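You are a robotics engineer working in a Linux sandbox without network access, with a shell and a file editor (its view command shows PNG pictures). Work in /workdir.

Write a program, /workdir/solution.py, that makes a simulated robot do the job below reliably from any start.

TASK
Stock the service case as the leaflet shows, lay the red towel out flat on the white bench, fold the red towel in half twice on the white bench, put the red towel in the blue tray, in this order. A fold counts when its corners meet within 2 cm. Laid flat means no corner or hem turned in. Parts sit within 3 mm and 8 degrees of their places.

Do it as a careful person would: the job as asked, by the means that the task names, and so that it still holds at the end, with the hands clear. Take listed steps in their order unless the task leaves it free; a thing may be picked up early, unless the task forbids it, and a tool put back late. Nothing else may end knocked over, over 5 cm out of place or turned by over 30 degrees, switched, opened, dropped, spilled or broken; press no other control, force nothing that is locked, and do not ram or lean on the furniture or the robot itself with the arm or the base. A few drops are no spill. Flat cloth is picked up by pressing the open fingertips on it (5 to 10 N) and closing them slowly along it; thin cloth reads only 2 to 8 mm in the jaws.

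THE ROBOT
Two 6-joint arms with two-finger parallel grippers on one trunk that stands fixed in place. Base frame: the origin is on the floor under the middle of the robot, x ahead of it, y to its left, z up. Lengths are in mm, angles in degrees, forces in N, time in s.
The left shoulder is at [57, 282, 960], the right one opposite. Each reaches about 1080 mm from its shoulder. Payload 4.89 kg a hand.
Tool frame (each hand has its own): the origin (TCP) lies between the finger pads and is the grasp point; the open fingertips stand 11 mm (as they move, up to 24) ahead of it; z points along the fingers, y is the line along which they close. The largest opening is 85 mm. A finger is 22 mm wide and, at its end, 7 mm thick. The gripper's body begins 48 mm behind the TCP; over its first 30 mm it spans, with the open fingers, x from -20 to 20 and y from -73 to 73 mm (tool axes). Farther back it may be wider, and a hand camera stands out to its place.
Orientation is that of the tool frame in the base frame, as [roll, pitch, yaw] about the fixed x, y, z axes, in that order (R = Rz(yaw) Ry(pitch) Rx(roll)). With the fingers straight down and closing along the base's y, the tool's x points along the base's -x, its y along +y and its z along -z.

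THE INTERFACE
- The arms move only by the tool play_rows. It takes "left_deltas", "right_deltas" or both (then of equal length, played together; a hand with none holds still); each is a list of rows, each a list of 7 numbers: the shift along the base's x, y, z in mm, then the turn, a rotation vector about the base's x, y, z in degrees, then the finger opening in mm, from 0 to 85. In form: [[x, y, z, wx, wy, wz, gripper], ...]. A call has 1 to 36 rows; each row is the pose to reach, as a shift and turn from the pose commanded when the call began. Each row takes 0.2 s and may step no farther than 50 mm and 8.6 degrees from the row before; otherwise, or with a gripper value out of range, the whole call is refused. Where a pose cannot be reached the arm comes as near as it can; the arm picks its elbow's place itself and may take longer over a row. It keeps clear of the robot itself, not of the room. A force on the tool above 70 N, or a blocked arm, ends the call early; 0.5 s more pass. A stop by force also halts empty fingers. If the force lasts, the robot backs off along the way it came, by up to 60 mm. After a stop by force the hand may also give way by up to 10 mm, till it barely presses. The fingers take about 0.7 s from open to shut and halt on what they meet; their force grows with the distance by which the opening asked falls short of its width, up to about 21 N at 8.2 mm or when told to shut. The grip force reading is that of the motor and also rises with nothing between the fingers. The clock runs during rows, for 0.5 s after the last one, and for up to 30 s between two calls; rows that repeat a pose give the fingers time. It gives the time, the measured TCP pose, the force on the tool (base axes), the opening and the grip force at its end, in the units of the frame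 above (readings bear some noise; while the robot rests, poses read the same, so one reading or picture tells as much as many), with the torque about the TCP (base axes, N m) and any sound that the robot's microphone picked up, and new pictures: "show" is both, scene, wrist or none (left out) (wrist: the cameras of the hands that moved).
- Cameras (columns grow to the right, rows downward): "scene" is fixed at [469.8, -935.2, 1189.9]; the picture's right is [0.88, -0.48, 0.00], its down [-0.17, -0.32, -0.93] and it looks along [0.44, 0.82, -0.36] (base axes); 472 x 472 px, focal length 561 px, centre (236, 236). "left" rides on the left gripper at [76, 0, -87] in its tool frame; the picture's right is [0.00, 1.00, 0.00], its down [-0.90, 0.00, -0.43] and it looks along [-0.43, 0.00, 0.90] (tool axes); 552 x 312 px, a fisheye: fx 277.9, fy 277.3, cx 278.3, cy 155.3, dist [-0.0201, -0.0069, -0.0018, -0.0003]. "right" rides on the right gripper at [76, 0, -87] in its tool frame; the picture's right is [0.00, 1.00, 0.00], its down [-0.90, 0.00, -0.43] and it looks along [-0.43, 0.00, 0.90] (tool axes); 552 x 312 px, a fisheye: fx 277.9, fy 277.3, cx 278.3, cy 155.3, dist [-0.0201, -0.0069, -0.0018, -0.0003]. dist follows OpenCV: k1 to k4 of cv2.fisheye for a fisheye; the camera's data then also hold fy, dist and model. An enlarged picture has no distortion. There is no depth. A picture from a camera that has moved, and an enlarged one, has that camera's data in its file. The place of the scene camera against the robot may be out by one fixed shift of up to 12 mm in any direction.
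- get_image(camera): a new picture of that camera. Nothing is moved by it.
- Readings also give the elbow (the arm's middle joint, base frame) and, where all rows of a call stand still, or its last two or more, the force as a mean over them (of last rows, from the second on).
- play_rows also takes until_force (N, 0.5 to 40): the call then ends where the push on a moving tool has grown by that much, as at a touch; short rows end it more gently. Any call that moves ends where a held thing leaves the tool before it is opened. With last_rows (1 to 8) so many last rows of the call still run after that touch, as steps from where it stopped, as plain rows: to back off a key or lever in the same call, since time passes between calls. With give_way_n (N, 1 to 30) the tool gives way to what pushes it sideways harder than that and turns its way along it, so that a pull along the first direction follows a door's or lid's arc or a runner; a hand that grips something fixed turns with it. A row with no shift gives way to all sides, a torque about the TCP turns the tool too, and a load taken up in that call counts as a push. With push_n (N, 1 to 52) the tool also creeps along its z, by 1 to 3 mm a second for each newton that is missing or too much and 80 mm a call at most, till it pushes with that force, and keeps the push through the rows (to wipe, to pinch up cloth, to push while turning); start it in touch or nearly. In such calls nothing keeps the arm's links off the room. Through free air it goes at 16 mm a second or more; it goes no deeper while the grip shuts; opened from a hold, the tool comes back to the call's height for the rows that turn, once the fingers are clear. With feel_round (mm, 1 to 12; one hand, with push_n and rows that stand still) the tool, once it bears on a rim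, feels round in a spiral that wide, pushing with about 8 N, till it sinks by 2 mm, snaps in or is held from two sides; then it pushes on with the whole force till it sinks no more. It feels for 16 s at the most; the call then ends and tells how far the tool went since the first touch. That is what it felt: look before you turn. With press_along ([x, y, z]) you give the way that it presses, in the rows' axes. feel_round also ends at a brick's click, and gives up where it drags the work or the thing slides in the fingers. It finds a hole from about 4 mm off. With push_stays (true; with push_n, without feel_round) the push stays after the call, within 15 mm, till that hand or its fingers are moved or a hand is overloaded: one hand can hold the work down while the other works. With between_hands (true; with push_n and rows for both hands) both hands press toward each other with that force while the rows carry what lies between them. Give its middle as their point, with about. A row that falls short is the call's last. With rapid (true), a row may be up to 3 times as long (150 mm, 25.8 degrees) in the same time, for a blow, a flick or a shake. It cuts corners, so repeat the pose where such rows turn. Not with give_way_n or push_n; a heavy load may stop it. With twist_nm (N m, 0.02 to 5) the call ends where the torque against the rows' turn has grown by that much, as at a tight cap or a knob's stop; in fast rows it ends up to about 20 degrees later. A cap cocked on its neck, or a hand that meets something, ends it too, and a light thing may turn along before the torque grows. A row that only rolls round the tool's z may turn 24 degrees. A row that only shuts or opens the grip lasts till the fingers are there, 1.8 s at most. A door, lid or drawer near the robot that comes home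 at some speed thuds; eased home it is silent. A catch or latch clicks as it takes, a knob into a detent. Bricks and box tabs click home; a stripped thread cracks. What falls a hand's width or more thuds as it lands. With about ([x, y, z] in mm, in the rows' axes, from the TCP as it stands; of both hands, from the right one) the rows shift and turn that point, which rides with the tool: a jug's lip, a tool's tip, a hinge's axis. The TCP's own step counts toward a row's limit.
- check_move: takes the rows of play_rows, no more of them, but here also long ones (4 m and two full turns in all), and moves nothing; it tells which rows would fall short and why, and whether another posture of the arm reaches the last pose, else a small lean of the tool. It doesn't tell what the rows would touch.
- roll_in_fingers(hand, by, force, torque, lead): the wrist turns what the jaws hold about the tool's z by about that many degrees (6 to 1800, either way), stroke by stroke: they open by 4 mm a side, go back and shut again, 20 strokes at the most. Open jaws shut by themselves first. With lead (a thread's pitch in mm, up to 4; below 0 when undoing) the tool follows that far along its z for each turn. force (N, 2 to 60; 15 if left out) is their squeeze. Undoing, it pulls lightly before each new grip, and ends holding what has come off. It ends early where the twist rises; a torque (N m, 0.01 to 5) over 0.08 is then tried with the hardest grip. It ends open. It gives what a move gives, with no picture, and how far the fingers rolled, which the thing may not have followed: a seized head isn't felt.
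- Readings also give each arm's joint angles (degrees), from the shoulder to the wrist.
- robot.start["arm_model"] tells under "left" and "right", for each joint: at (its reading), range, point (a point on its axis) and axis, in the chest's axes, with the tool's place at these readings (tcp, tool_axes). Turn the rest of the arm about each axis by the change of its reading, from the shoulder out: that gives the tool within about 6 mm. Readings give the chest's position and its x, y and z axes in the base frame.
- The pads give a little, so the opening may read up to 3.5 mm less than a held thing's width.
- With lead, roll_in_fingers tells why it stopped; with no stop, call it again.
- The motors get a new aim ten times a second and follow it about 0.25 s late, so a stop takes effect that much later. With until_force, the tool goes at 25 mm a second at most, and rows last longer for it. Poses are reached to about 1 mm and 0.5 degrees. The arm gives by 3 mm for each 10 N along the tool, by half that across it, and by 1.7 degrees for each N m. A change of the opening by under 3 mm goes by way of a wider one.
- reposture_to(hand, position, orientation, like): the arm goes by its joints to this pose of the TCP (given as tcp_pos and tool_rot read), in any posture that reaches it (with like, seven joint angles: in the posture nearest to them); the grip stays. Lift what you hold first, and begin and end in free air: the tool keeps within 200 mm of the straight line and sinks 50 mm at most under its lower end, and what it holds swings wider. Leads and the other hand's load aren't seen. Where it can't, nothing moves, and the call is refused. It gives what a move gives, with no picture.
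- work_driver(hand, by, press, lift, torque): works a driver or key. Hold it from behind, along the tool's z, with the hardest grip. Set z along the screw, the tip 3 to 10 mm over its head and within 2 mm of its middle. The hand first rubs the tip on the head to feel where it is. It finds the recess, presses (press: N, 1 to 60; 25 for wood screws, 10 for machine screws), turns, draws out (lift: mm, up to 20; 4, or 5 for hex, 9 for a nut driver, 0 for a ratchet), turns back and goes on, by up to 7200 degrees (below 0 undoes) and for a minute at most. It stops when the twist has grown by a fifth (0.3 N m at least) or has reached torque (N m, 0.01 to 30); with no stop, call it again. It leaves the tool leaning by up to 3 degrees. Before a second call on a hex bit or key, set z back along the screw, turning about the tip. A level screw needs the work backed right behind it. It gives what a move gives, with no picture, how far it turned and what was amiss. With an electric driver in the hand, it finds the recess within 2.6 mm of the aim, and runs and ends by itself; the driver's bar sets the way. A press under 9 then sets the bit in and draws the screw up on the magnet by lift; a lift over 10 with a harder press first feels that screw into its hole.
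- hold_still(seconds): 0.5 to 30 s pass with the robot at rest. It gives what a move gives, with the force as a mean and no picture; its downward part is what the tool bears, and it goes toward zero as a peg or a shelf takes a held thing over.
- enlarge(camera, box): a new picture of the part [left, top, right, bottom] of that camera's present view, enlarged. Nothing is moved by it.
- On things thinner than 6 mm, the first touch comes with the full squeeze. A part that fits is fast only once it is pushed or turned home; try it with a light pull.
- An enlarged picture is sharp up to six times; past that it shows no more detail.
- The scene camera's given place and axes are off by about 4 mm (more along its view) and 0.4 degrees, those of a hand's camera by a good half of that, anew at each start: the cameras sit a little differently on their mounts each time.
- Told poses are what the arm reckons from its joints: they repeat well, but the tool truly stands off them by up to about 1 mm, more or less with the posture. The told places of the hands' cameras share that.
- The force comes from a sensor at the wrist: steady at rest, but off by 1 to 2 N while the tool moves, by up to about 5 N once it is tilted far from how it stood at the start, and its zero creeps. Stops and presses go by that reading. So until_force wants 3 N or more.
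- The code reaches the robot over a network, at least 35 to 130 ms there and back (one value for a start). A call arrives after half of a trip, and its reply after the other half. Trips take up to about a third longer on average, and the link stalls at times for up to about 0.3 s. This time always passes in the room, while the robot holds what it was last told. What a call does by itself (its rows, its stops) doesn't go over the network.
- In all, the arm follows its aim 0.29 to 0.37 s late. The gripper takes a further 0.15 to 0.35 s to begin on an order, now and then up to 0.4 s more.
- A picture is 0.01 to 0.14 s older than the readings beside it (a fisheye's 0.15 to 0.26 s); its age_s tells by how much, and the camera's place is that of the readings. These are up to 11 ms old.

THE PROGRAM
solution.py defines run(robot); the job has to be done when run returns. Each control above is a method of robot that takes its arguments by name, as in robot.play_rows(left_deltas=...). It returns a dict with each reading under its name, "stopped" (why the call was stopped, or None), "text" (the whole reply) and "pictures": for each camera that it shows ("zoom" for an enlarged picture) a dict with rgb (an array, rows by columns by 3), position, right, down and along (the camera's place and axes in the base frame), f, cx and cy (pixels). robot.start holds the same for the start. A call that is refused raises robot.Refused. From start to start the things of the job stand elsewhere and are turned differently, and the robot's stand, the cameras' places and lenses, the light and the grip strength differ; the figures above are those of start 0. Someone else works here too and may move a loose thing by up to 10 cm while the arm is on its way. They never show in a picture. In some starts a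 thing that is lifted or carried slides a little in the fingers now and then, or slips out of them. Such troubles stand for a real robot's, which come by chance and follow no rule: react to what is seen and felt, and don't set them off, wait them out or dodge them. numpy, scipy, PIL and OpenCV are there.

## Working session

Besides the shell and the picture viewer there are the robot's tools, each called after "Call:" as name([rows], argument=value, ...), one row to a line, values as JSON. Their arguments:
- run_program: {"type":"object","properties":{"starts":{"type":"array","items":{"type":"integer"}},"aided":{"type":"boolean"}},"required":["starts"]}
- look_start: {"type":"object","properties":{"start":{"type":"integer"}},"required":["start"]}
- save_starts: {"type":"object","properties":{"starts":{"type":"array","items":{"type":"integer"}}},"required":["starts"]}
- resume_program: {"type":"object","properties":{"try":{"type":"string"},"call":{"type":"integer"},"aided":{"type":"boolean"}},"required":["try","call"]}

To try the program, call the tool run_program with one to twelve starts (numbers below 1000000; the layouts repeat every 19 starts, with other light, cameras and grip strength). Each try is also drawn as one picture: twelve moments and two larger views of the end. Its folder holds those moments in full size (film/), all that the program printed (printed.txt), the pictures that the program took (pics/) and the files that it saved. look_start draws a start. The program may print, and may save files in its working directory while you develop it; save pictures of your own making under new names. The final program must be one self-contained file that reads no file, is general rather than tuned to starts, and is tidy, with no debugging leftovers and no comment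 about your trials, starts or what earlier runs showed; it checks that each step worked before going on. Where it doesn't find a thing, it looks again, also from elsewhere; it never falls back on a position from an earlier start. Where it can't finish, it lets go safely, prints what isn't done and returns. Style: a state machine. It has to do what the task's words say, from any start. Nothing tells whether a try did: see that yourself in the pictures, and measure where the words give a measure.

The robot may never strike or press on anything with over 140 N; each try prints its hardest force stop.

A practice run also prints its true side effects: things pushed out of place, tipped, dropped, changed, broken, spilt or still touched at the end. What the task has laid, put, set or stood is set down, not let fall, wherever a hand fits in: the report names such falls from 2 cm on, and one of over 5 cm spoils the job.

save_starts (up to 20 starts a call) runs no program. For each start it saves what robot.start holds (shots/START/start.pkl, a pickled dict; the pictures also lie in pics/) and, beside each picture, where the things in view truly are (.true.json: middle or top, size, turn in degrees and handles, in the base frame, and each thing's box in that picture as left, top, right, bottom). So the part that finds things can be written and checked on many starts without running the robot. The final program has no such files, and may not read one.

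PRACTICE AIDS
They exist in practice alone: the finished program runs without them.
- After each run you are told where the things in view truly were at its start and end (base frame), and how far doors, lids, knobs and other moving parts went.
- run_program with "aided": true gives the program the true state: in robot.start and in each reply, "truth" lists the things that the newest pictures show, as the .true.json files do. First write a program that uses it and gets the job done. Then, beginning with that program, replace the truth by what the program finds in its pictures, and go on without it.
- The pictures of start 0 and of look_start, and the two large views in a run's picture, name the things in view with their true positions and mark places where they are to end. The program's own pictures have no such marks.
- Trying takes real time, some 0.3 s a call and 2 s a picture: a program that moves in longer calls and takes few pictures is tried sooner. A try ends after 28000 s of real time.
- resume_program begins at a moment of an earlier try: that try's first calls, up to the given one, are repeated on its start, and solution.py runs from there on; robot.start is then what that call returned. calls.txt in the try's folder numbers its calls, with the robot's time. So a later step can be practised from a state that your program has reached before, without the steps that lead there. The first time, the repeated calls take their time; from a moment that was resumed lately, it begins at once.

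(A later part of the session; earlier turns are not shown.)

```bash
mkdir -p /workdir/dev && cd /workdir && cat > dev/base.py <<'EOF'
import numpy as np, pickle, time
from scipy.spatial.transform import Rotation as Rot
def Rz(d): return Rot.from_euler('z',d,degrees=True)
def Ry(d): return Rot.from_euler('y',d,degrees=True)
def Rx(d): return Rot.from_euler('x',d,degrees=True)
DOWN=Rot.from_euler('xyz',[180,0,180],degrees=True)
class B:
    def __init__(s,robot):
        s.r=robot; s.last=robot.start; s.grip={h:min(85,robot.start[h+'_finger_gap']) for h in('left','right')}; s.n=0
    def pos(s,h): return np.array(s.last[h+'_tcp_pos'],float)
    def rot(s,h): return Rot.from_euler('xyz',s.last[h+'_tool_rot'],degrees=True)
    def go(s,step=45,turn=8,hold=0,**kw):
        tg={h:kw.pop(h) for h in('left','right') if h in kw}
        n=1; D={}
        for h,(p,R,g) in tg.items():
            d=np.zeros(3) if p is None else np.array(p,float)-s.pos(h)
            w=np.zeros(3) if R is None else (R*s.rot(h).inv()).as_rotvec(degrees=True)
            if g is not None: s.grip[h]=g
            D[h]=(d,w); n=max(n,int(np.ceil(np.linalg.norm(d)/step)),int(np.ceil(np.linalg.norm(w)/turn)))
        a={h+'_deltas':[[*map(float,d*min(i,n)/n),*map(float,w*min(i,n)/n),float(s.grip[h])] for i in range(1,n+1+hold)] for h,(d,w) in D.items()}
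        s.last=s.r.play_rows(**a,**kw)
        if s.last['stopped']: print('STOP',s.last['stopped'])
        return s.last
    def save(s,name,rep):
        pickle.dump(rep,open(name+'.pkl','wb')); return rep
EOF
cat dev/base.py > solution.py; cat >> solution.py <<'EOF'
def run(robot):
    b=B(robot)
    T={t['name']:t for t in robot.start['truth']}
    c=np.array(T['service case']['centre'])
    t0=time.time()
    r=b.go(right=([c[0]-20,c[1],1000],Ry(-30)*DOWN,85),left=([780,350,1050],Ry(25.5)*DOWN,85),show='both'); print(r['text']); print(r.keys()); print(time.time()-t0)
    b.save('a',r)
    r=robot.enlarge(camera='right',box=[126,40,426,280]); print(r['text']); print({k:(v if k!='rgb' else v.shape) for k,v in r['pictures']['zoom'].items()}); print(r.keys())
    for bx in ([126,40,276,160],[276,40,426,160],[126,160,276,280],[276,160,426,280]):
        r=robot.enlarge(camera='right',box=bx);print({k:(v if k!='rgb' else v.shape) for k,v in r['pictures']['zoom'].items()})
    r=robot.enlarge(camera='left',box=[126,6,426,306]);print({k:(v if k!='rgb' else v.shape) for k,v in r['pictures']['zoom'].items()})
    r=robot.enlarge(camera='left',box=[0,0,552,312]);print({k:(v if k!='rgb' else v.shape) for k,v in r['pictures']['zoom'].items()})
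    r=b.go(right=([c[0]+50,c[1],930],Ry(25.5)*DOWN,85),show='both')
    r=robot.enlarge(camera='right',box=[146,20,406,240])
    r=b.go(right=([780,-250,1050],Ry(25.5)*DOWN,85),show='both')
    r=robot.enlarge(camera='right',box=[76,0,476,312])
    r=b.go(right=([780,-250,1050],Ry(25.5)*DOWN,0),hold=5,show='both')
    print(time.time()-t0)
EOF
```

```text
(no output)
```

Call:
run_program(starts=[0], aided=true)

```text
start 0: the program ran to its end; ended at 11 s after 13 calls; force stops 0; side effects: none; picture: runs/002_start0/film.png
truly, at the start (base frame, mm): service case middle [961.0, -314.0, 756.0], turned -79.0 degrees; belt carton middle [800.0, -22.0, 775.0], turned -78.0 degrees; rod oil bottle middle [721.0, -459.0, 778.0], turned 40.0 degrees; swab tube middle [913.0, -152.0, 781.0], turned -69.0 degrees; spare feed motor middle [811.0, -377.0, 769.0], turned -75.0 degrees; grease pot middle [824.0, -121.0, 758.0], turned 66.0 degrees; fuse carton middle [728.0, -394.0, 760.0], turned 48.0 degrees; flanged idler middle [607.0, -190.0, 749.0], turned 99.0 degrees; idler spring middle [670.0, -255.0, 761.0], turned 166.0 degrees; small tape roll middle [728.0, -159.0, 749.0], turned 157.0 degrees; red towel middle [759.0, 352.0, 760.0], its own corners [[718.0, 371.0, 741.0], [713.0, 229.0, 746.0], [801.0, 264.0, 773.0], [848.0, 452.0, 741.0]], 29% lying open; white bench top [945.0, 50.0, 740.0], turned -90.0 degrees; blue tray top [1090.0, 406.0, 744.0], turned -107.0 degrees; spring stand middle [655.0, -375.0, 749.0], turned 0.0 degrees
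truly, at the end (base frame, mm): service case middle [961.0, -314.0, 756.0], turned -79.0 degrees; belt carton middle [800.0, -22.0, 775.0], turned -78.0 degrees; rod oil bottle middle [721.0, -459.0, 778.0], turned 40.0 degrees; swab tube middle [913.0, -152.0, 781.0], turned -69.0 degrees; spare feed motor middle [811.0, -377.0, 769.0], turned -75.0 degrees; grease pot middle [824.0, -121.0, 758.0], turned 66.0 degrees; fuse carton middle [728.0, -394.0, 760.0], turned 48.0 degrees; flanged idler middle [607.0, -190.0, 749.0], turned 99.0 degrees; idler spring middle [670.0, -255.0, 761.0], turned 166.0 degrees; small tape roll middle [728.0, -159.0, 749.0], turned 157.0 degrees; red towel middle [759.0, 352.0, 760.0], its own corners [[718.0, 371.0, 741.0], [713.0, 229.0, 746.0], [801.0, 264.0, 773.0], [848.0, 452.0, 741.0]], 29% lying open; white bench top [945.0, 50.0, 740.0], turned -90.0 degrees; blue tray top [1090.0, 406.0, 744.0], turned -107.0 degrees; spring stand middle [655.0, -375.0, 749.0], turned 0.0 degrees; blue tray middle [1090.0, 406.0, 755.0], turned -107.0 degrees
0.0, 0.0, 1.0]]
dict_keys(['stopped', 'text', 'time', 'left_tcp_pos', 'left_tool_rot', 'left_force', 'left_torque', 'left_finger_gap', 'left_grip_force', 'left_joint angles', 'left_elbow', 'right_tcp_pos', 'right_tool_rot', 'right_force', 'right_torque', 'right_finger_gap', 'right_grip_force', 'right_joint angles', 'right_elbow', "left joints allow a turn about the tool's z of", "right joints allow a turn about the tool's z of", 'chest position', 'chest axes', 'truth', 'pictures'])
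2.2482595443725586
1.50 times; it has an f, cx and cy of its own
{'position': array([ 832.4, -313.3, 1039.1]), 'right': array([ 5.e-04,  1.e+00, -3.e-04]), 'down': array([0.5646, 0.    , 0.8254]), 'along': array([ 8.254e-01, -6.000e-04, -5.646e-01]), 'f': 416.9, 'cx': 281.2, 'cy': 265.6, 'age_s': 0.191, 'rgb': (552, 552, 3)}
dict_keys(['stopped', 'text', '1.50 times; it has an f, cx and cy of its own', 'truth', 'pictures'])
{'position': array([ 832.4, -313.2, 1039.2]), 'right': array([ 5.e-04,  1.e+00, -3.e-04]), 'down': array([0.5645, 0.    , 0.8254]), 'along': array([ 8.254e-01, -6.000e-04, -5.645e-01]), 'f': 839.7, 'cx': 558.7, 'cy': 479.8, 'age_s': 0.168, 'rgb': (552, 552, 3)}
{'position': array([ 832.4, -313.2, 1039.2]), 'right': array([ 5.e-04,  1.e+00, -3.e-04]), 'down': array([0.5645, 0.    , 0.8254]), 'along': array([ 8.254e-01, -6.000e-04, -5.645e-01]), 'f': 851.0, 'cx': 7.2, 'cy': 480.7, 'age_s': 0.158, 'rgb': (552, 552, 3)}
{'position': array([ 832.4, -313.2, 1039.2]), 'right': array([ 5.e-04,  1.e+00, -3.e-04]), 'down': array([0.5645, 0.    , 0.8254]), 'along': array([ 8.254e-01, -6.000e-04, -5.645e-01]), 'f': 828.2, 'cx': 558.6, 'cy': 39.4, 'age_s': 0.182, 'rgb': (552, 552, 3)}
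{'position': array([ 832.4, -313.2, 1039.2]), 'right': array([ 5.e-04,  1.e+00, -3.e-04]), 'down': array([0.5645, 0.    , 0.8254]), 'along': array([ 8.254e-01, -6.000e-04, -5.645e-01]), 'f': 839.1, 'cx': 7.1, 'cy': 38.3, 'age_s': 0.172, 'rgb': (552, 552, 3)}
{'position': array([ 748.3,  349.9, 1161.5]), 'right': array([ 8.0e-04,  1.0e+00, -1.1e-03]), 'down': array([ 1.0e+00, -8.0e-04,  2.5e-03]), 'along': array([ 0.0025, -0.0011, -1.    ]), 'f': 395.6, 'cx': 281.3, 'cy': 274.2, 'age_s': 0.239, 'rgb': (552, 552, 3)}
{'position': array([ 748.3,  349.9, 1161.5]), 'right': array([ 9.0e-04,  1.0e+00, -1.1e-03]), 'down': array([ 1.0e+00, -9.0e-04,  2.5e-03]), 'along': array([ 0.0025, -0.0011, -1.    ]), 'f': 128.7, 'cx': 275.8, 'cy': 275.8, 'age_s': 0.229, 'rgb': (552, 552, 3)}
10.843355417251587
```

```bash
cd /workdir && ls -R runs | head -70; cat runs/002_start0/calls.txt | cut -c1-300; head -40 runs/002_start0/printed.txt
```

```text
runs:
002_start0

runs/002_start0:
a.pkl
calls.txt
film
film.png
pics
printed.txt
solution.py

runs/002_start0/film:
00_0s.png
01_0s.png
02_4s.png
03_4s.png
04_6s.png
05_6s.png
06_8s.png
07_8s.png
08_11s.png
09_11s.png
10_11s.png
11_11s.png

runs/002_start0/pics:
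000_left.json
000_left.png
000_right.json
000_right.png
000_scene.json
000_scene.png
001_left.json
001_left.png
001_right.json
001_right.png
001_scene.json
001_scene.png
002_zoom.json
002_zoom.png
003_zoom.json
003_zoom.png
004_zoom.json
004_zoom.png
005_zoom.json
005_zoom.png
006_zoom.json
006_zoom.png
007_zoom.json
007_zoom.png
008_zoom.json
008_zoom.png
009_right.json
009_right.png
009_scene.json
009_scene.png
010_zoom.json
010_zoom.png
011_right.json
011_right.png
011_scene.json
011_scene.png
012_zoom.json
012_zoom.png
013_right.json
013_right.png
013_scene.json
013_scene.png
1 3.5 s play_rows
2 3.6 s enlarge
3 3.8 s enlarge
4 3.9 s enlarge
5 3.9 s enlarge
6 4.0 s enlarge
7 4.1 s enlarge
8 4.2 s enlarge
9 6.1 s play_rows
10 6.3 s enlarge
11 8.1 s play_rows
12 8.2 s enlarge
13 10.8 s play_rows
time: 3.5
left_tcp_pos: [779.8, 349.7, 1050.0]
left_tool_rot: [-179.9, -25.4, 179.9]
left_force: [1.8, -0.2, 0.9]
left_torque: [0.03, 0.18, 0.03]
left_finger_gap: 85.2
left_grip_force: 0.2
left_joint angles: [-4.5, 55.1, 0.0, 18.9, 48.6, 91.9, -4.1]
left_elbow: [408.1, 439.8, 1203.0]
right_tcp_pos: [940.4, -314.1, 1001.3]
right_tool_rot: [180.0, 30.1, 180.0]
right_force: [-3.9, -0.1, 2.2]
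right_torque: [-0.01, -0.29, 0.01]
right_finger_gap: 85.2
right_grip_force: 0.1
right_joint angles: [-2.1, 43.4, 0.0, 62.7, 136.1, 89.0, -1.8]
right_elbow: [352.0, -424.0, 1269.0]
left joints allow a turn about the tool's z of: [170.0, -180.0]
right joints allow a turn about the tool's z of: [170.0, -170.0]
chest position: [0.0, -0.1, 959.9]
chest axes: [[1.0, 0.0, 0.0], [0.0, 1.0, 0.0], [0.0, 0.0, 1.0]]
dict_keys(['stopped', 'text', 'time', 'left_tcp_pos', 'left_tool_rot', 'left_force', 'left_torque', 'left_finger_gap', 'left_grip_force', 'left_joint angles', 'left_elbow', 'right_tcp_pos', 'right_tool_rot', 'right_force', 'right_torque', 'right_finger_gap', 'right_grip_force', 'right_joint angles', 'right_elbow', "left joints allow a turn about the tool's z of", "right joints allow a turn about the tool's z of", 'chest position', 'chest axes', 'truth', 'pictures'])
2.2482595443725586
1.50 times; it has an f, cx and cy of its own
{'position': array([ 832.4, -313.3, 1039.1]), 'right': array([ 5.e-04,  1.e+00, -3.e-04]), 'down': array([0.5646, 0.    , 0.8254]), 'along': array([ 8.254e-01, -6.000e-04, -5.646e-01]), 'f': 416.9, 'cx': 281.2, 'cy': 265.6, 'age_s': 0.191, 'rgb': (552, 552, 3)}
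dict_keys(['stopped', 'text', '1.50 times; it has an f, cx and cy of its own', 'truth', 'pictures'])
{'position': array([ 832.4, -313.2, 1039.2]), 'right': array([ 5.e-04,  1.e+00, -3.e-04]), 'down': array([0.5645, 0.    , 0.8254]), 'along': array([ 8.254e-01, -6.000e-04, -5.645e-01]), 'f': 839.7, 'cx': 558.7, 'cy': 479.8, 'age_s': 0.168, 'rgb': (552, 552, 3)}
{'position': array([ 832.4, -313.2, 1039.2]), 'right': array([ 5.e-04,  1.e+00, -3.e-04]), 'down': array([0.5645, 0.    , 0.8254]), 'along': array([ 8.254e-01, -6.000e-04, -5.645e-01]), 'f': 851.0, 'cx': 7.2, 'cy': 480.7, 'age_s': 0.158, 'rgb': (552, 552, 3)}
{'position': array([ 832.4, -313.2, 1039.2]), 'right': array([ 5.e-04,  1.e+00, -3.e-04]), 'down': array([0.5645, 0.    , 0.8254]), 'along': array([ 8.254e-01, -6.000e-04, -5.645e-01]), 'f': 828.2, 'cx': 558.6, 'cy': 39.4, 'age_s': 0.182, 'rgb': (552, 552, 3)}
{'position': array([ 832.4, -313.2, 1039.2]), 'right': array([ 5.e-04,  1.e+00, -3.e-04]), 'down': array([0.5645, 0.    , 0.8254]), 'along': array([ 8.254e-01, -6.000e-04, -5.645e-01]), 'f': 839.1, 'cx': 7.1, 'cy': 38.3, 'age_s': 0.172, 'rgb': (552, 552, 3)}
{'position': array([ 748.3,  349.9, 1161.5]), 'right': array([ 8.0e-04,  1.0e+00, -1.1e-03]), 'down': array([ 1.0e+00, -8.0e-04,  2.5e-03]), 'along': array([ 0.0025, -0.0011, -1.    ]), 'f': 395.6, 'cx': 281.3, 'cy': 274.2, 'age_s': 0.239, 'rgb': (552, 552, 3)}
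{'position': array([ 748.3,  349.9, 1161.5]), 'right': array([ 9.0e-04,  1.0e+00, -1.1e-03]), 'down': array([ 1.0e+00, -9.0e-04,  2.5e-03]), 'along': array([ 0.0025, -0.0011, -1.    ]), 'f': 128.7, 'cx': 275.8, 'cy': 275.8, 'age_s': 0.229, 'rgb': (552, 552, 3)}
10.843355417251587
```

View /workdir/runs/002_start0/film.png

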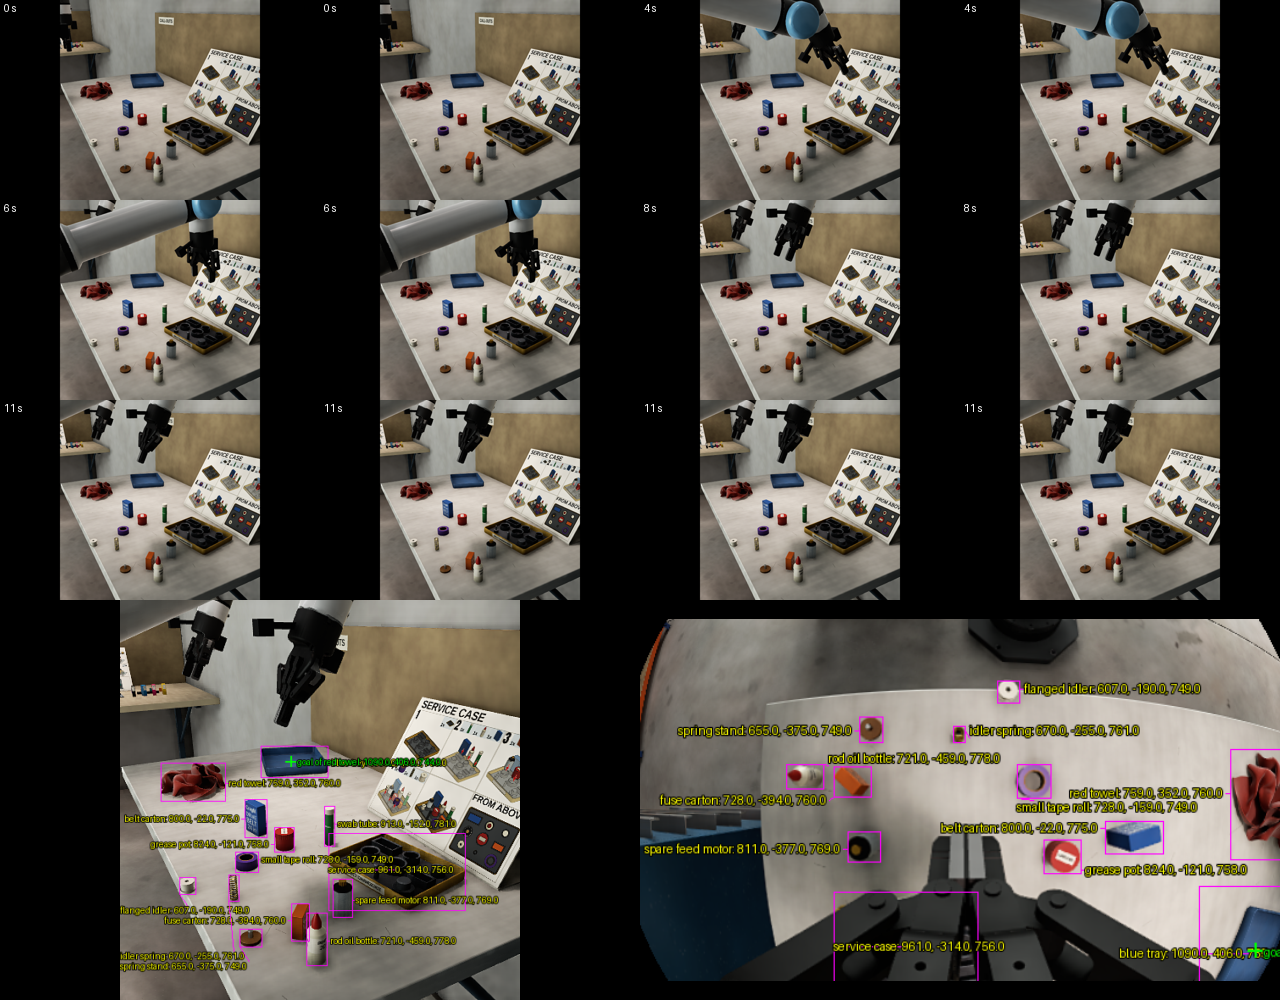

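```bash
cd /workdir && cat > dev/mont.py <<'EOF'
import sys
from PIL import Image, ImageDraw
def mont(files,out,cols=3,rot=0,scale=1,label=True):
    ims=[Image.open(f).convert('RGB').rotate(rot) if isinstance(f,str) else Image.fromarray(f) for f in files]
    ims=[i.resize((int(i.width*scale),int(i.height*scale)),Image.LANCZOS) for i in ims]
    w=max(i.width for i in ims);h=max(i.height for i in ims)
    W=Image.new('RGB',(w*min(cols,len(ims)),h*((len(ims)+cols-1)//cols)))
    for k,i in enumerate(ims):
        W.paste(i,(k%cols*w,k//cols*h))
        if label and isinstance(files[k],str): ImageDraw.Draw(W).text((k%cols*w+3,k//cols*h+3),'/'.join(files[k].split('/')[-3:]).replace('pics/',''),fill=(255,255,0))
    W.save(out)
if __name__=='__main__':
    import argparse
    p=argparse.ArgumentParser();p.add_argument('f',nargs='+');p.add_argument('-o',default='/workdir/v/m.png');p.add_argument('-c',type=int,default=3);p.add_argument('-r',type=int,default=0);p.add_argument('-s',type=float,default=1)
    a=p.parse_args();mont(a.f,a.o,a.c,a.r,a.s)
EOF
cd runs/002_start0/pics; python3 /workdir/dev/mont.py -r 180 002_zoom.png 003_zoom.png 004_zoom.png 007_zoom.png 010_zoom.png 012_zoom.png
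```

```text
(no output)
```

View /workdir/v/m.png

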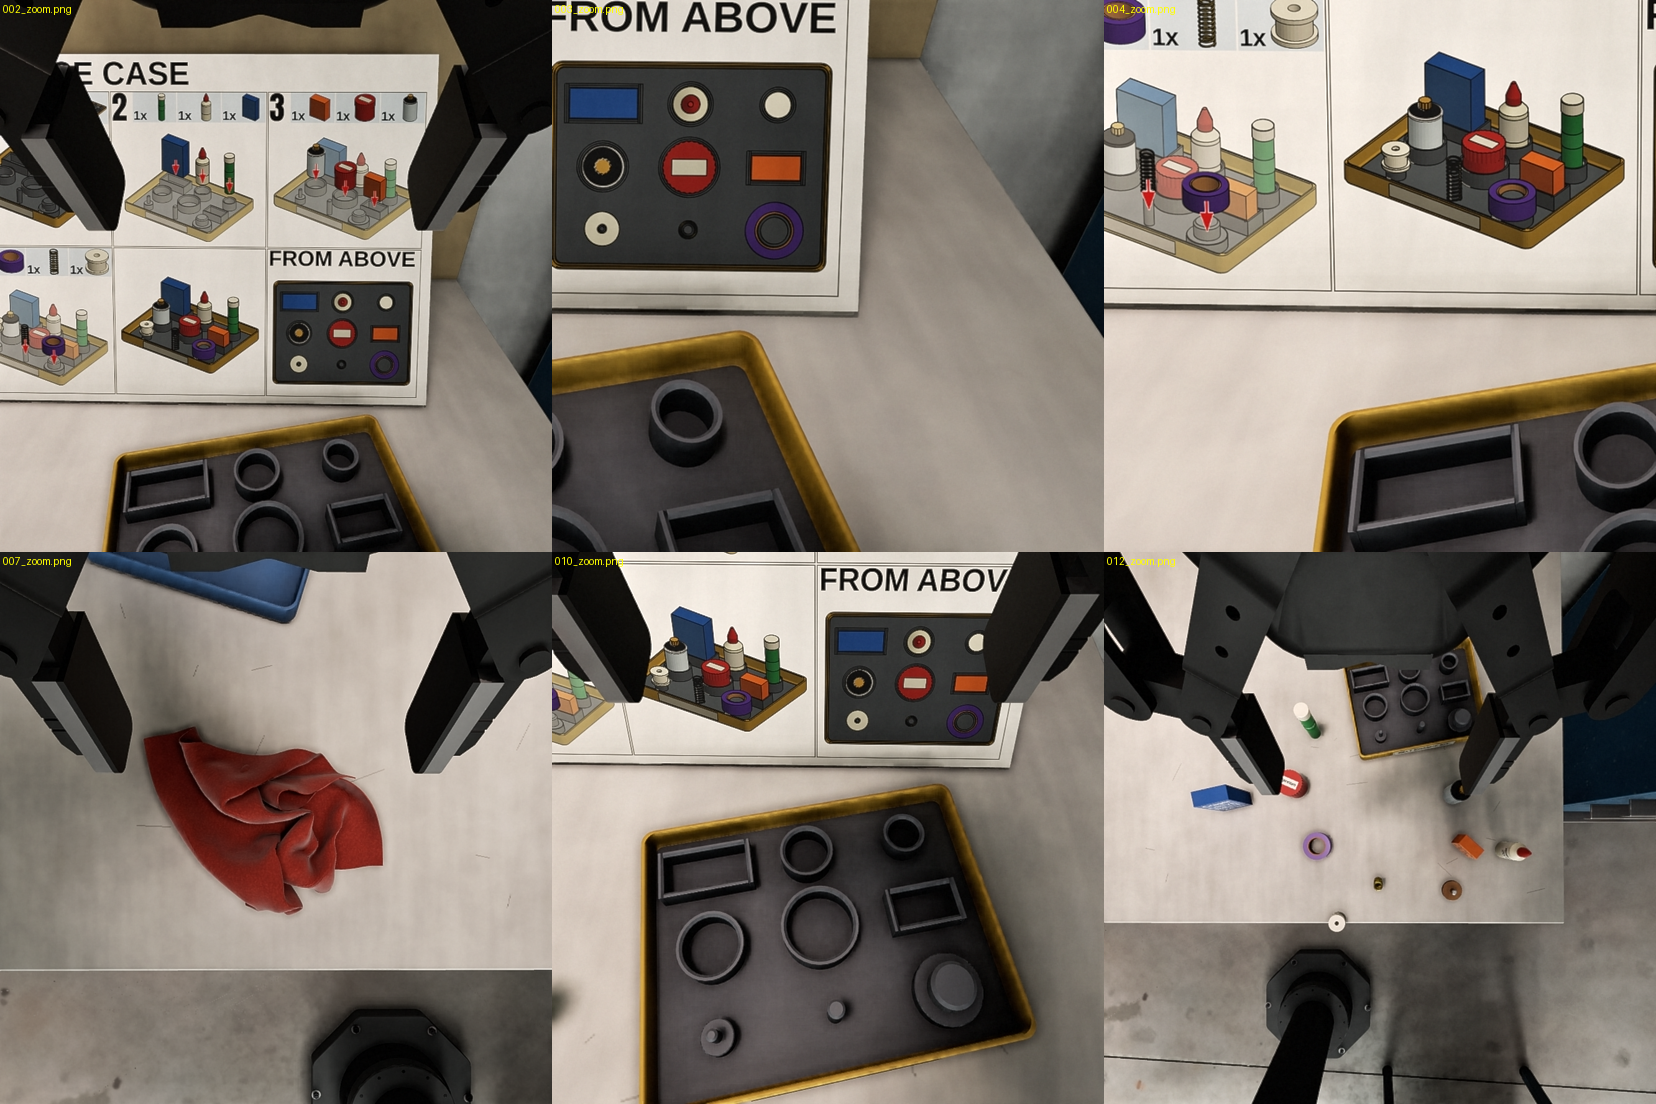

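```bash
cd /workdir && cat dev/base.py > solution.py; cat >> solution.py <<'EOF'
def tw(r):
    for t in r.get('truth',[]):
        if t['name']=='red towel': return t
def info(r,h='left'):
    t=tw(r)
    print(r['time'],round(time.time()-T0),r[h+'_tcp_pos'],r[h+'_force'],r[h+'_finger_gap'],r[h+'_grip_force'],r['stopped'],t and (t['own_corners'],t['lies_open']))
def run(robot):
    global T0
    T0=time.time()
    b=B(robot)
    t=tw(robot.start); C=np.array(t['own_corners']); m=np.array(t['centre'])
    c=C[3]; d=(m-c)[:2]; d/=np.linalg.norm(d)
    a=np.degrees(np.arctan2(d[1],d[0]))-90; a=(a+90)%180-90
    p=c[:2]+d*25
    R=Rz(a)*DOWN
    info(b.go(left=([*p,800],R,40),right=([700,0,950],Rz(90)*Ry(-30)*DOWN,85),show='both'))
    r=b.go(left=([*p,745],R,40),until_force=4,show='both'); info(r); print(r['text'])
    rows=[[0,0,0,0,0,0,g] for g in [40,40,40]+list(np.linspace(36,0,10))+[0,0,0]]
    b.last=robot.play_rows(left_deltas=rows,push_n=7,show='both'); info(b.last); print(b.last['text'])
    robot.enlarge(camera='left',box=[176,112,376,312])
    info(b.go(left=([*p,800],R,0),step=15,show='both'))
    robot.enlarge(camera='right',box=[126,6,426,306])
    info(b.go(left=([780,380,1200],R,0),step=25,hold=5,show='both'))
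    r=robot.get_image(camera='right')
    robot.enlarge(camera='right',box=[126,6,426,306])
    info(b.go(left=([780,480,1200],R,0),step=25,hold=5,show='both'))
    info(b.go(left=([760,150,790],R,0),right=([700,-200,1000],None,85),step=20,hold=2,show='both'))
    info(b.go(left=(None,None,50),hold=4,show='both'))
    info(b.go(left=([760,150,900],None,85),hold=0,show='both'))
    info(b.go(left=([800,350,1050],Ry(25.5)*DOWN,85),show='both'))
    robot.enlarge(camera='left',box=[126,6,426,306])
EOF
```

```text
(no output)
```

Call:
run_program(starts=[0], aided=true)

```text
start 0: the program ran to its end; ended at 32 s after 15 calls; force stops 0; side effects: none; picture: runs/003_start0/film.png
truly, at the start (base frame, mm): service case middle [961.0, -314.0, 756.0], turned -79.0 degrees; belt carton middle [800.0, -22.0, 775.0], turned -78.0 degrees; rod oil bottle middle [721.0, -459.0, 778.0], turned 40.0 degrees; swab tube middle [913.0, -152.0, 781.0], turned -69.0 degrees; spare feed motor middle [811.0, -377.0, 769.0], turned -75.0 degrees; grease pot middle [824.0, -121.0, 758.0], turned 66.0 degrees; fuse carton middle [728.0, -394.0, 760.0], turned 48.0 degrees; flanged idler middle [607.0, -190.0, 749.0], turned 99.0 degrees; idler spring middle [670.0, -255.0, 761.0], turned 166.0 degrees; small tape roll middle [728.0, -159.0, 749.0], turned 157.0 degrees; red towel middle [759.0, 352.0, 760.0], its own corners [[718.0, 371.0, 741.0], [713.0, 229.0, 746.0], [801.0, 264.0, 773.0], [848.0, 452.0, 741.0]], 29% lying open; white bench top [945.0, 50.0, 740.0], turned -90.0 degrees; blue tray top [1090.0, 406.0, 744.0], turned -107.0 degrees; spring stand middle [655.0, -375.0, 749.0], turned 0.0 degrees
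truly, at the end (base frame, mm): service case middle [961.0, -314.0, 756.0], turned -79.0 degrees; belt carton middle [800.0, -22.0, 775.0], turned -78.0 degrees; rod oil bottle middle [721.0, -459.0, 778.0], turned 40.0 degrees; swab tube middle [913.0, -152.0, 781.0], turned -69.0 degrees; spare feed motor middle [811.0, -377.0, 769.0], turned -75.0 degrees; grease pot middle [824.0, -121.0, 758.0], turned 66.0 degrees; fuse carton middle [728.0, -394.0, 760.0], turned 48.0 degrees; flanged idler middle [607.0, -190.0, 749.0], turned 99.0 degrees; idler spring middle [670.0, -255.0, 761.0], turned 166.0 degrees; small tape roll middle [728.0, -159.0, 749.0], turned 157.0 degrees; red towel middle [746.0, 259.0, 754.0], its own corners [[695.0, 384.0, 762.0], [726.0, 344.0, 741.0], [804.0, 236.0, 741.0], [753.0, 195.0, 758.0]], 29% lying open; white bench top [945.0, 50.0, 740.0], turned -90.0 degrees; blue tray top [1090.0, 406.0, 744.0], turned -107.0 degrees; spring stand middle [655.0, -375.0, 749.0], turned 0.0 degrees; blue tray middle [1090.0, 406.0, 755.0], turned -107.0 degrees
 61.1, -73.6]
right_elbow: [290.0, -355.0, 1311.0]
left joints allow a turn about the tool's z of: [120.0, -220.0]
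chest position: [0.0, -0.1, 959.9]
chest axes: [[1.0, 0.0, 0.0], [0.0, 1.0, 0.0], [0.0, 0.0, 1.0]]
stopped in row 2 (left hand): the force on the tool changed by as much as was asked; the commanded pose now lies on the row's line, as far along as the tool got
10.7 13 [831.8, 433.4, 766.8] [2.1, 0.1, 6.4] 3.6 20.9 None ([[717.0, 371.0, 741.0], [714.0, 228.0, 742.0], [795.0, 263.0, 756.0], [838.0, 438.0, 741.0]], 0.31)
time: 10.7
left_tcp_pos: [831.8, 433.4, 766.8]
left_tool_rot: [180.0, 0.1, 138.3]
left_force: [2.1, 0.1, 6.4]
left_mean force: [1.0, -0.13, 7.04]
left_torque: [0.09, 0.07, -0.01]
left_finger_gap: 3.6
left_grip_force: 20.9
left_joint angles: [-11.0, 51.5, 0.0, 71.9, 123.5, 89.9, -52.8]
left_elbow: [388.0, 477.0, 1224.0]
right_tcp_pos: [699.7, 0.2, 950.3]
right_tool_rot: [-179.9, 30.0, -90.1]
right_force: [-2.5, 0.0, 0.4]
right_mean force: [-2.83, -0.19, 0.48]
right_torque: [-0.05, -0.32, -0.14]
right_finger_gap: 85.2
right_grip_force: 0.0
right_joint angles: [14.1, 34.2, 0.0, 80.8, 123.2, 61.1, -73.6]
right_elbow: [290.0, -355.0, 1311.0]
left joints allow a turn about the tool's z of: [120.0, -220.0]
chest position: [-0.1, -0.2, 959.9]
chest axes: [[1.0, 0.0, 0.0001], [0.0, 1.0, 0.0001], [-0.0001, -0.0001, 1.0]]
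12.1 16 [831.2, 432.6, 797.2] [0.9, -0.1, -0.5] 3.6 20.8 None ([[717.0, 371.0, 741.0], [714.0, 228.0, 742.0], [797.0, 263.0, 755.0], [831.0, 450.0, 747.0]], 0.31)
17.3 25 [779.7, 380.3, 1200.0] [1.2, -0.1, 0.0] 3.6 20.7 None ([[682.0, 435.0, 935.0], [728.0, 328.0, 841.0], [830.0, 299.0, 1008.0], [780.0, 414.0, 1147.0]], 0.12)
20.0 30 [779.5, 479.5, 1199.5] [1.1, 0.3, 0.6] 3.6 20.7 None ([[684.0, 534.0, 934.0], [731.0, 430.0, 839.0], [857.0, 413.0, 1007.0], [780.0, 513.0, 1147.0]], 0.12)
26.5 40 [760.3, 150.9, 790.7] [1.2, -0.3, 0.8] 3.6 20.5 None ([[698.0, 384.0, 769.0], [726.0, 344.0, 741.0], [804.0, 236.0, 741.0], [754.0, 197.0, 752.0]], 0.27)
28.8 43 [760.3, 151.0, 790.7] [1.3, -0.2, 0.7] 49.6 0.1 None ([[695.0, 384.0, 762.0], [726.0, 344.0, 741.0], [804.0, 236.0, 741.0], [753.0, 195.0, 758.0]], 0.29)
30.1 44 [760.2, 149.6, 899.3] [1.1, -0.5, 0.5] 85.2 0.1 None ([[695.0, 384.0, 762.0], [726.0, 344.0, 741.0], [804.0, 236.0, 741.0], [753.0, 195.0, 758.0]], 0.29)
32.3 45 [798.7, 343.4, 1045.4] [1.3, -0.4, 0.8] 85.2 0.0 None ([[695.0, 384.0, 762.0], [726.0, 344.0, 741.0], [804.0, 236.0, 741.0], [753.0, 195.0, 758.0]], 0.29)
```

```bash
cd /workdir/runs/003_start0/; grep -v "^\(left\|right\|chest\)" printed.txt | head -8; cd pics; ls *.png | tr '\n' ' '; python3 /workdir/dev/mont.py  002_left.png 003_left.png 005_left.png 004_zoom.png 006_zoom.png 007_scene.png 009_zoom.png 011_scene.png 015_zoom.png
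```

```text
3.3 3 [831.4, 433.7, 800.1] [1.3, -0.6, 1.1] 40.8 0.2 None ([[718.0, 371.0, 741.0], [713.0, 229.0, 746.0], [801.0, 264.0, 773.0], [848.0, 452.0, 741.0]], 0.29)
STOP stopped in row 2 (left hand): the force on the tool changed by as much as was asked; the commanded pose now lies on the row's line, as far along as the tool got
5.8 6 [831.6, 433.4, 765.2] [0.9, 0.3, 2.4] 40.8 0.4 stopped in row 2 (left hand): the force on the tool changed by as much as was asked; the commanded pose now lies on the row's line, as far along as the tool got ([[718.0, 371.0, 741.0], [713.0, 229.0, 744.0], [794.0, 263.0, 764.0], [849.0, 453.0, 741.0]], 0.31)
time: 5.8
stopped in row 2 (left hand): the force on the tool changed by as much as was asked; the commanded pose now lies on the row's line, as far along as the tool got
10.7 13 [831.8, 433.4, 766.8] [2.1, 0.1, 6.4] 3.6 20.9 None ([[717.0, 371.0, 741.0], [714.0, 228.0, 742.0], [795.0, 263.0, 756.0], [838.0, 438.0, 741.0]], 0.31)
time: 10.7
12.1 16 [831.2, 432.6, 797.2] [0.9, -0.1, -0.5] 3.6 20.8 None ([[717.0, 371.0, 741.0], [714.0, 228.0, 742.0], [797.0, 263.0, 755.0], [831.0, 450.0, 747.0]], 0.31)
000_left.png 000_right.png 000_scene.png 001_left.png 001_right.png 001_scene.png 002_left.png 002_scene.png 003_left.png 003_scene.png 004_zoom.png 005_left.png 005_scene.png 006_zoom.png 007_left.png 007_scene.png 008_right.png 009_zoom.png 010_left.png 010_scene.png 011_left.png 011_right.png 011_scene.png 012_left.png 012_scene.png 013_left.png 013_scene.png 014_left.png 014_scene.png 015_zoom.png 
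```

View /workdir/v/m.png

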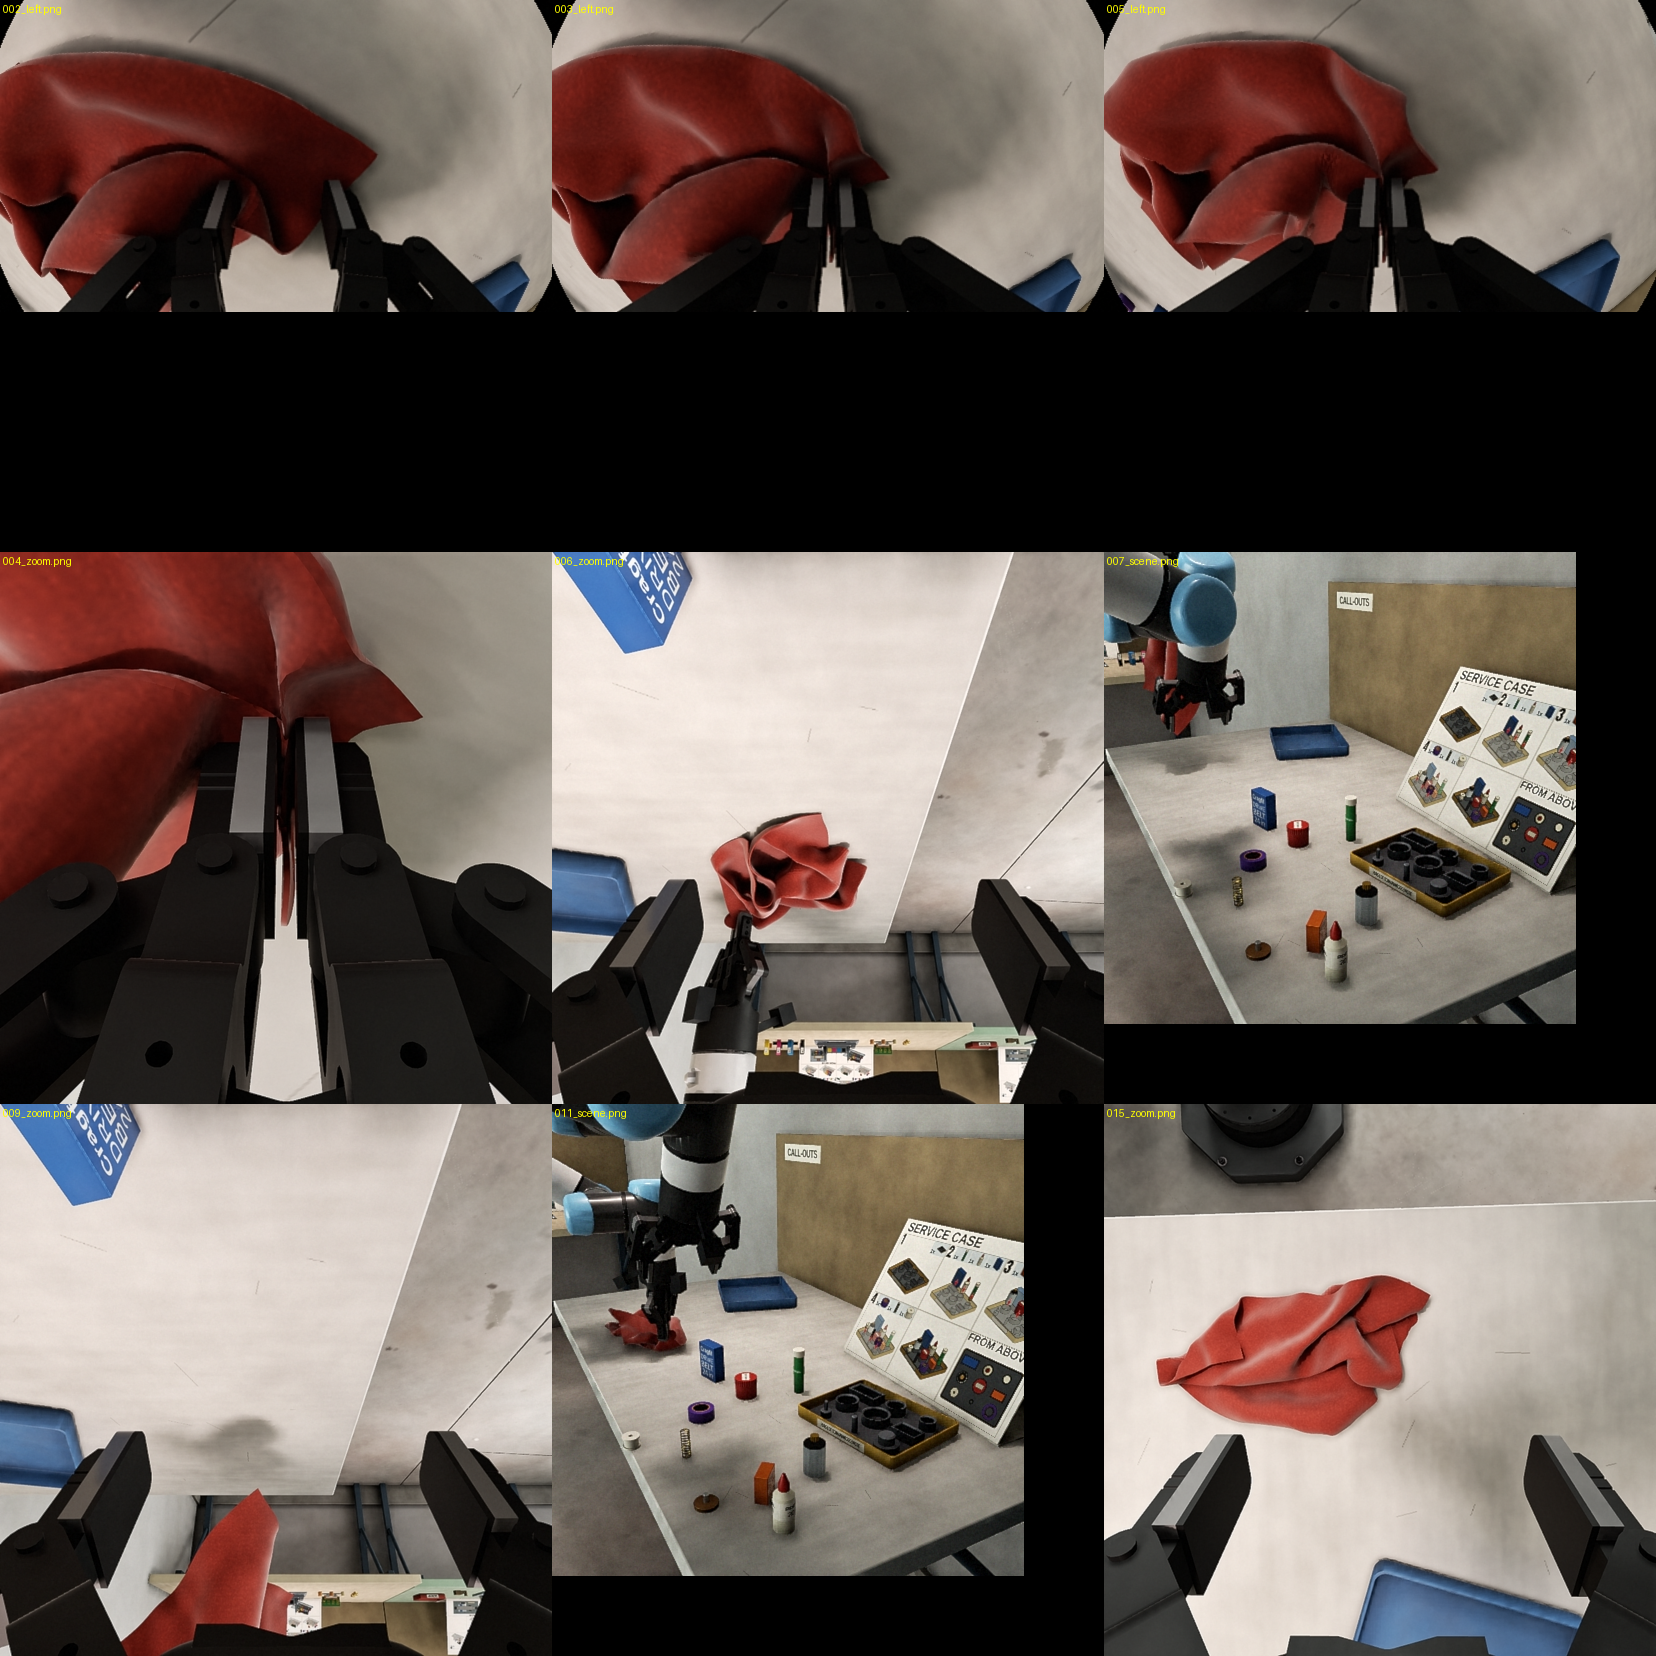

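```bash
cd /workdir && cat >> dev/base.py <<'EOF'
CAM=np.array([76,0,-87.])
def aim(target,dist,yaw,slant,lift=0):
    """tool pose whose camera looks at target, view direction slant deg off vertical"""
    R=Rz(yaw)*Ry(25.5-slant-lift)*DOWN
    v=Rz(yaw).apply([np.sin(np.radians(slant)),0,-np.cos(np.radians(slant))])
    return np.array(target,float)-v*dist-R.apply(CAM),R
def zoom(robot,h,half,cx=278,cy=155):
    return robot.enlarge(camera=h,box=[int(cx-half),int(cy-half),int(cx+half),int(cy+half)])
EOF
cat dev/base.py > solution.py; cat >> solution.py <<'EOF'
def run(robot):
    b=B(robot)
    T={t['name']:t for t in robot.start['truth']}
    c=np.array(T['service case']['centre'])
    k=0
    for dist,yaw,sl in [(400,0,10),(400,80,15),(400,-80,15),(300,0,0),(300,0,45),(300,70,45),(300,-40,30),(350,90,60)]:
        p,R=aim(c,dist,yaw,sl)
        b.go(right=(p,R,85),left=([600,450,1100],None,85)); zoom(robot,'right',278*125/dist); k+=2; print(k,'case',dist,yaw,sl)
    for n in ['belt carton','rod oil bottle','swab tube','spare feed motor','grease pot','fuse carton','flanged idler','idler spring','small tape roll','spring stand']:
        c=np.array(T[n]['centre'])
        for dist,yaw,sl in [(230,0,15),(260,0,62)]:
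            p,R=aim(c,dist,yaw,sl)
            b.go(right=(p+[0,0,60],R,85));b.go(right=(p,R,85)); zoom(robot,'right',47); b.go(right=(p+[0,0,60],R,85)); k+=4; print(k-1,n,sl)
    b.go(right=([750,-150,1050],DOWN,85))
    p,R=aim([750,-150,1130],450,-90,90)
    b.go(left=(p,R,85))
    for yaw,g in [(0,85),(90,85),(90,45),(90,20),(-90,0)]:
        b.go(right=([750,-150,1050],Rz(yaw*.99)*DOWN,g),hold=4); zoom(robot,'left',80); print(b.last['right_finger_gap'])
EOF
```

```text
(no output)
```

Call:
run_program(starts=[3], aided=true)

```text
start 3: the program ran to its end; ended at 128 s after 108 calls; force stops 0; side effects: none; picture: runs/004_start3/film.png
truly, at the start (base frame, mm): service case middle [913.0, -366.0, 756.0], turned -88.0 degrees; belt carton middle [662.0, -255.0, 775.0], turned -160.0 degrees; rod oil bottle middle [759.0, -505.0, 778.0], turned -152.0 degrees; swab tube middle [774.0, -167.0, 781.0], turned -131.0 degrees; spare feed motor middle [687.0, -145.0, 769.0], turned 1.0 degrees; grease pot middle [765.0, -386.0, 758.0], turned -159.0 degrees; fuse carton middle [858.0, -544.0, 760.0], turned -18.0 degrees; flanged idler middle [640.0, -134.0, 749.0], turned 87.0 degrees; idler spring middle [771.0, -453.0, 761.0], turned -4.0 degrees; small tape roll middle [689.0, -341.0, 749.0], turned -131.0 degrees; red towel middle [745.0, 343.0, 759.0], its own corners [[707.0, 375.0, 741.0], [697.0, 231.0, 741.0], [747.0, 250.0, 771.0], [821.0, 461.0, 741.0]], 30% lying open; white bench top [945.0, -50.0, 740.0], turned -90.0 degrees; blue tray top [1066.0, 171.0, 744.0], turned -103.0 degrees; spring stand middle [655.0, -475.0, 749.0], turned 0.0 degrees
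truly, at the end (base frame, mm): service case middle [913.0, -366.0, 756.0], turned -88.0 degrees; belt carton middle [662.0, -255.0, 775.0], turned -160.0 degrees; rod oil bottle middle [759.0, -505.0, 778.0], turned -152.0 degrees; swab tube middle [774.0, -167.0, 781.0], turned -131.0 degrees; spare feed motor middle [687.0, -145.0, 769.0], turned 1.0 degrees; grease pot middle [765.0, -386.0, 758.0], turned -159.0 degrees; fuse carton middle [858.0, -544.0, 760.0], turned -18.0 degrees; flanged idler middle [640.0, -134.0, 749.0], turned 87.0 degrees; idler spring middle [771.0, -453.0, 761.0], turned -4.0 degrees; small tape roll middle [689.0, -341.0, 749.0], turned -131.0 degrees; red towel middle [745.0, 343.0, 759.0], its own corners [[707.0, 375.0, 741.0], [697.0, 231.0, 741.0], [747.0, 250.0, 771.0], [821.0, 461.0, 741.0]], 30% lying open; white bench top [945.0, -50.0, 740.0], turned -90.0 degrees; blue tray top [1066.0, 171.0, 744.0], turned -103.0 degrees
2 case 400 0 10
4 case 400 80 15
6 case 400 -80 15
8 case 300 0 0
10 case 300 0 45
12 case 300 70 45
14 case 300 -40 30
16 case 350 90 60
19 belt carton 15
23 belt carton 62
27 rod oil bottle 15
31 rod oil bottle 62
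35 swab tube 15
39 swab tube 62
43 spare feed motor 15
47 spare feed motor 62
51 grease pot 15
55 grease pot 62
59 fuse carton 15
63 fuse carton 62
67 flanged idler 15
71 flanged idler 62
75 idler spring 15
79 idler spring 62
83 small tape roll 15
87 small tape roll 62
91 spring stand 15
95 spring stand 62
85.1
85.1
45.1
19.8
0.0
```

```bash
cd /workdir/runs/004_start3/pics; python3 /workdir/dev/mont.py -r 180 -c 3 -o /workdir/v/a.png 004_zoom.png 008_zoom.png 010_zoom.png 012_zoom.png 014_zoom.png 016_zoom.png;  python3 /workdir/dev/mont.py -r 180 -c 5 -s 0.65 -o /workdir/v/b.png $(for i in $(seq 19 4 95); do printf "%03d_zoom.png " $i; done); python3 /workdir/dev/mont.py -r 180 -c 3 -o /workdir/v/c.png 10?_zoom.png
```

```text
Traceback (most recent call last):
  File "/workdir/dev/mont.py", line 15, in <module>
    a=p.parse_args();mont(a.f,a.o,a.c,a.r,a.s)
                     ~~~~^^^^^^^^^^^^^^^^^^^^^
  File "/workdir/dev/mont.py", line 4, in mont
    ims=[Image.open(f).convert('RGB').rotate(rot) if isinstance(f,str) else Image.fromarray(f) for f in files]
         ~~~~~~~~~~^^^
FileNotFoundError: [Errno 2] No such file or directory: '008_zoom.png'
Traceback (most recent call last):
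  File "/workdir/dev/mont.py", line 15, in <module>
    a=p.parse_args();mont(a.f,a.o,a.c,a.r,a.s)
                     ~~~~^^^^^^^^^^^^^^^^^^^^^
  File "/workdir/dev/mont.py", line 4, in mont
    ims=[Image.open(f).convert('RGB').rotate(rot) if isinstance(f,str) else Image.fromarray(f) for f in files]
         ~~~~~~~~~~^^^
FileNotFoundError: [Errno 2] No such file or directory: '019_zoom.png'
```

View /workdir/v/a.png

```text
The path /workdir/v/a.png does not exist. Please provide a valid path.
```

View /workdir/v/b.png

```text
The path /workdir/v/b.png does not exist. Please provide a valid path.
```

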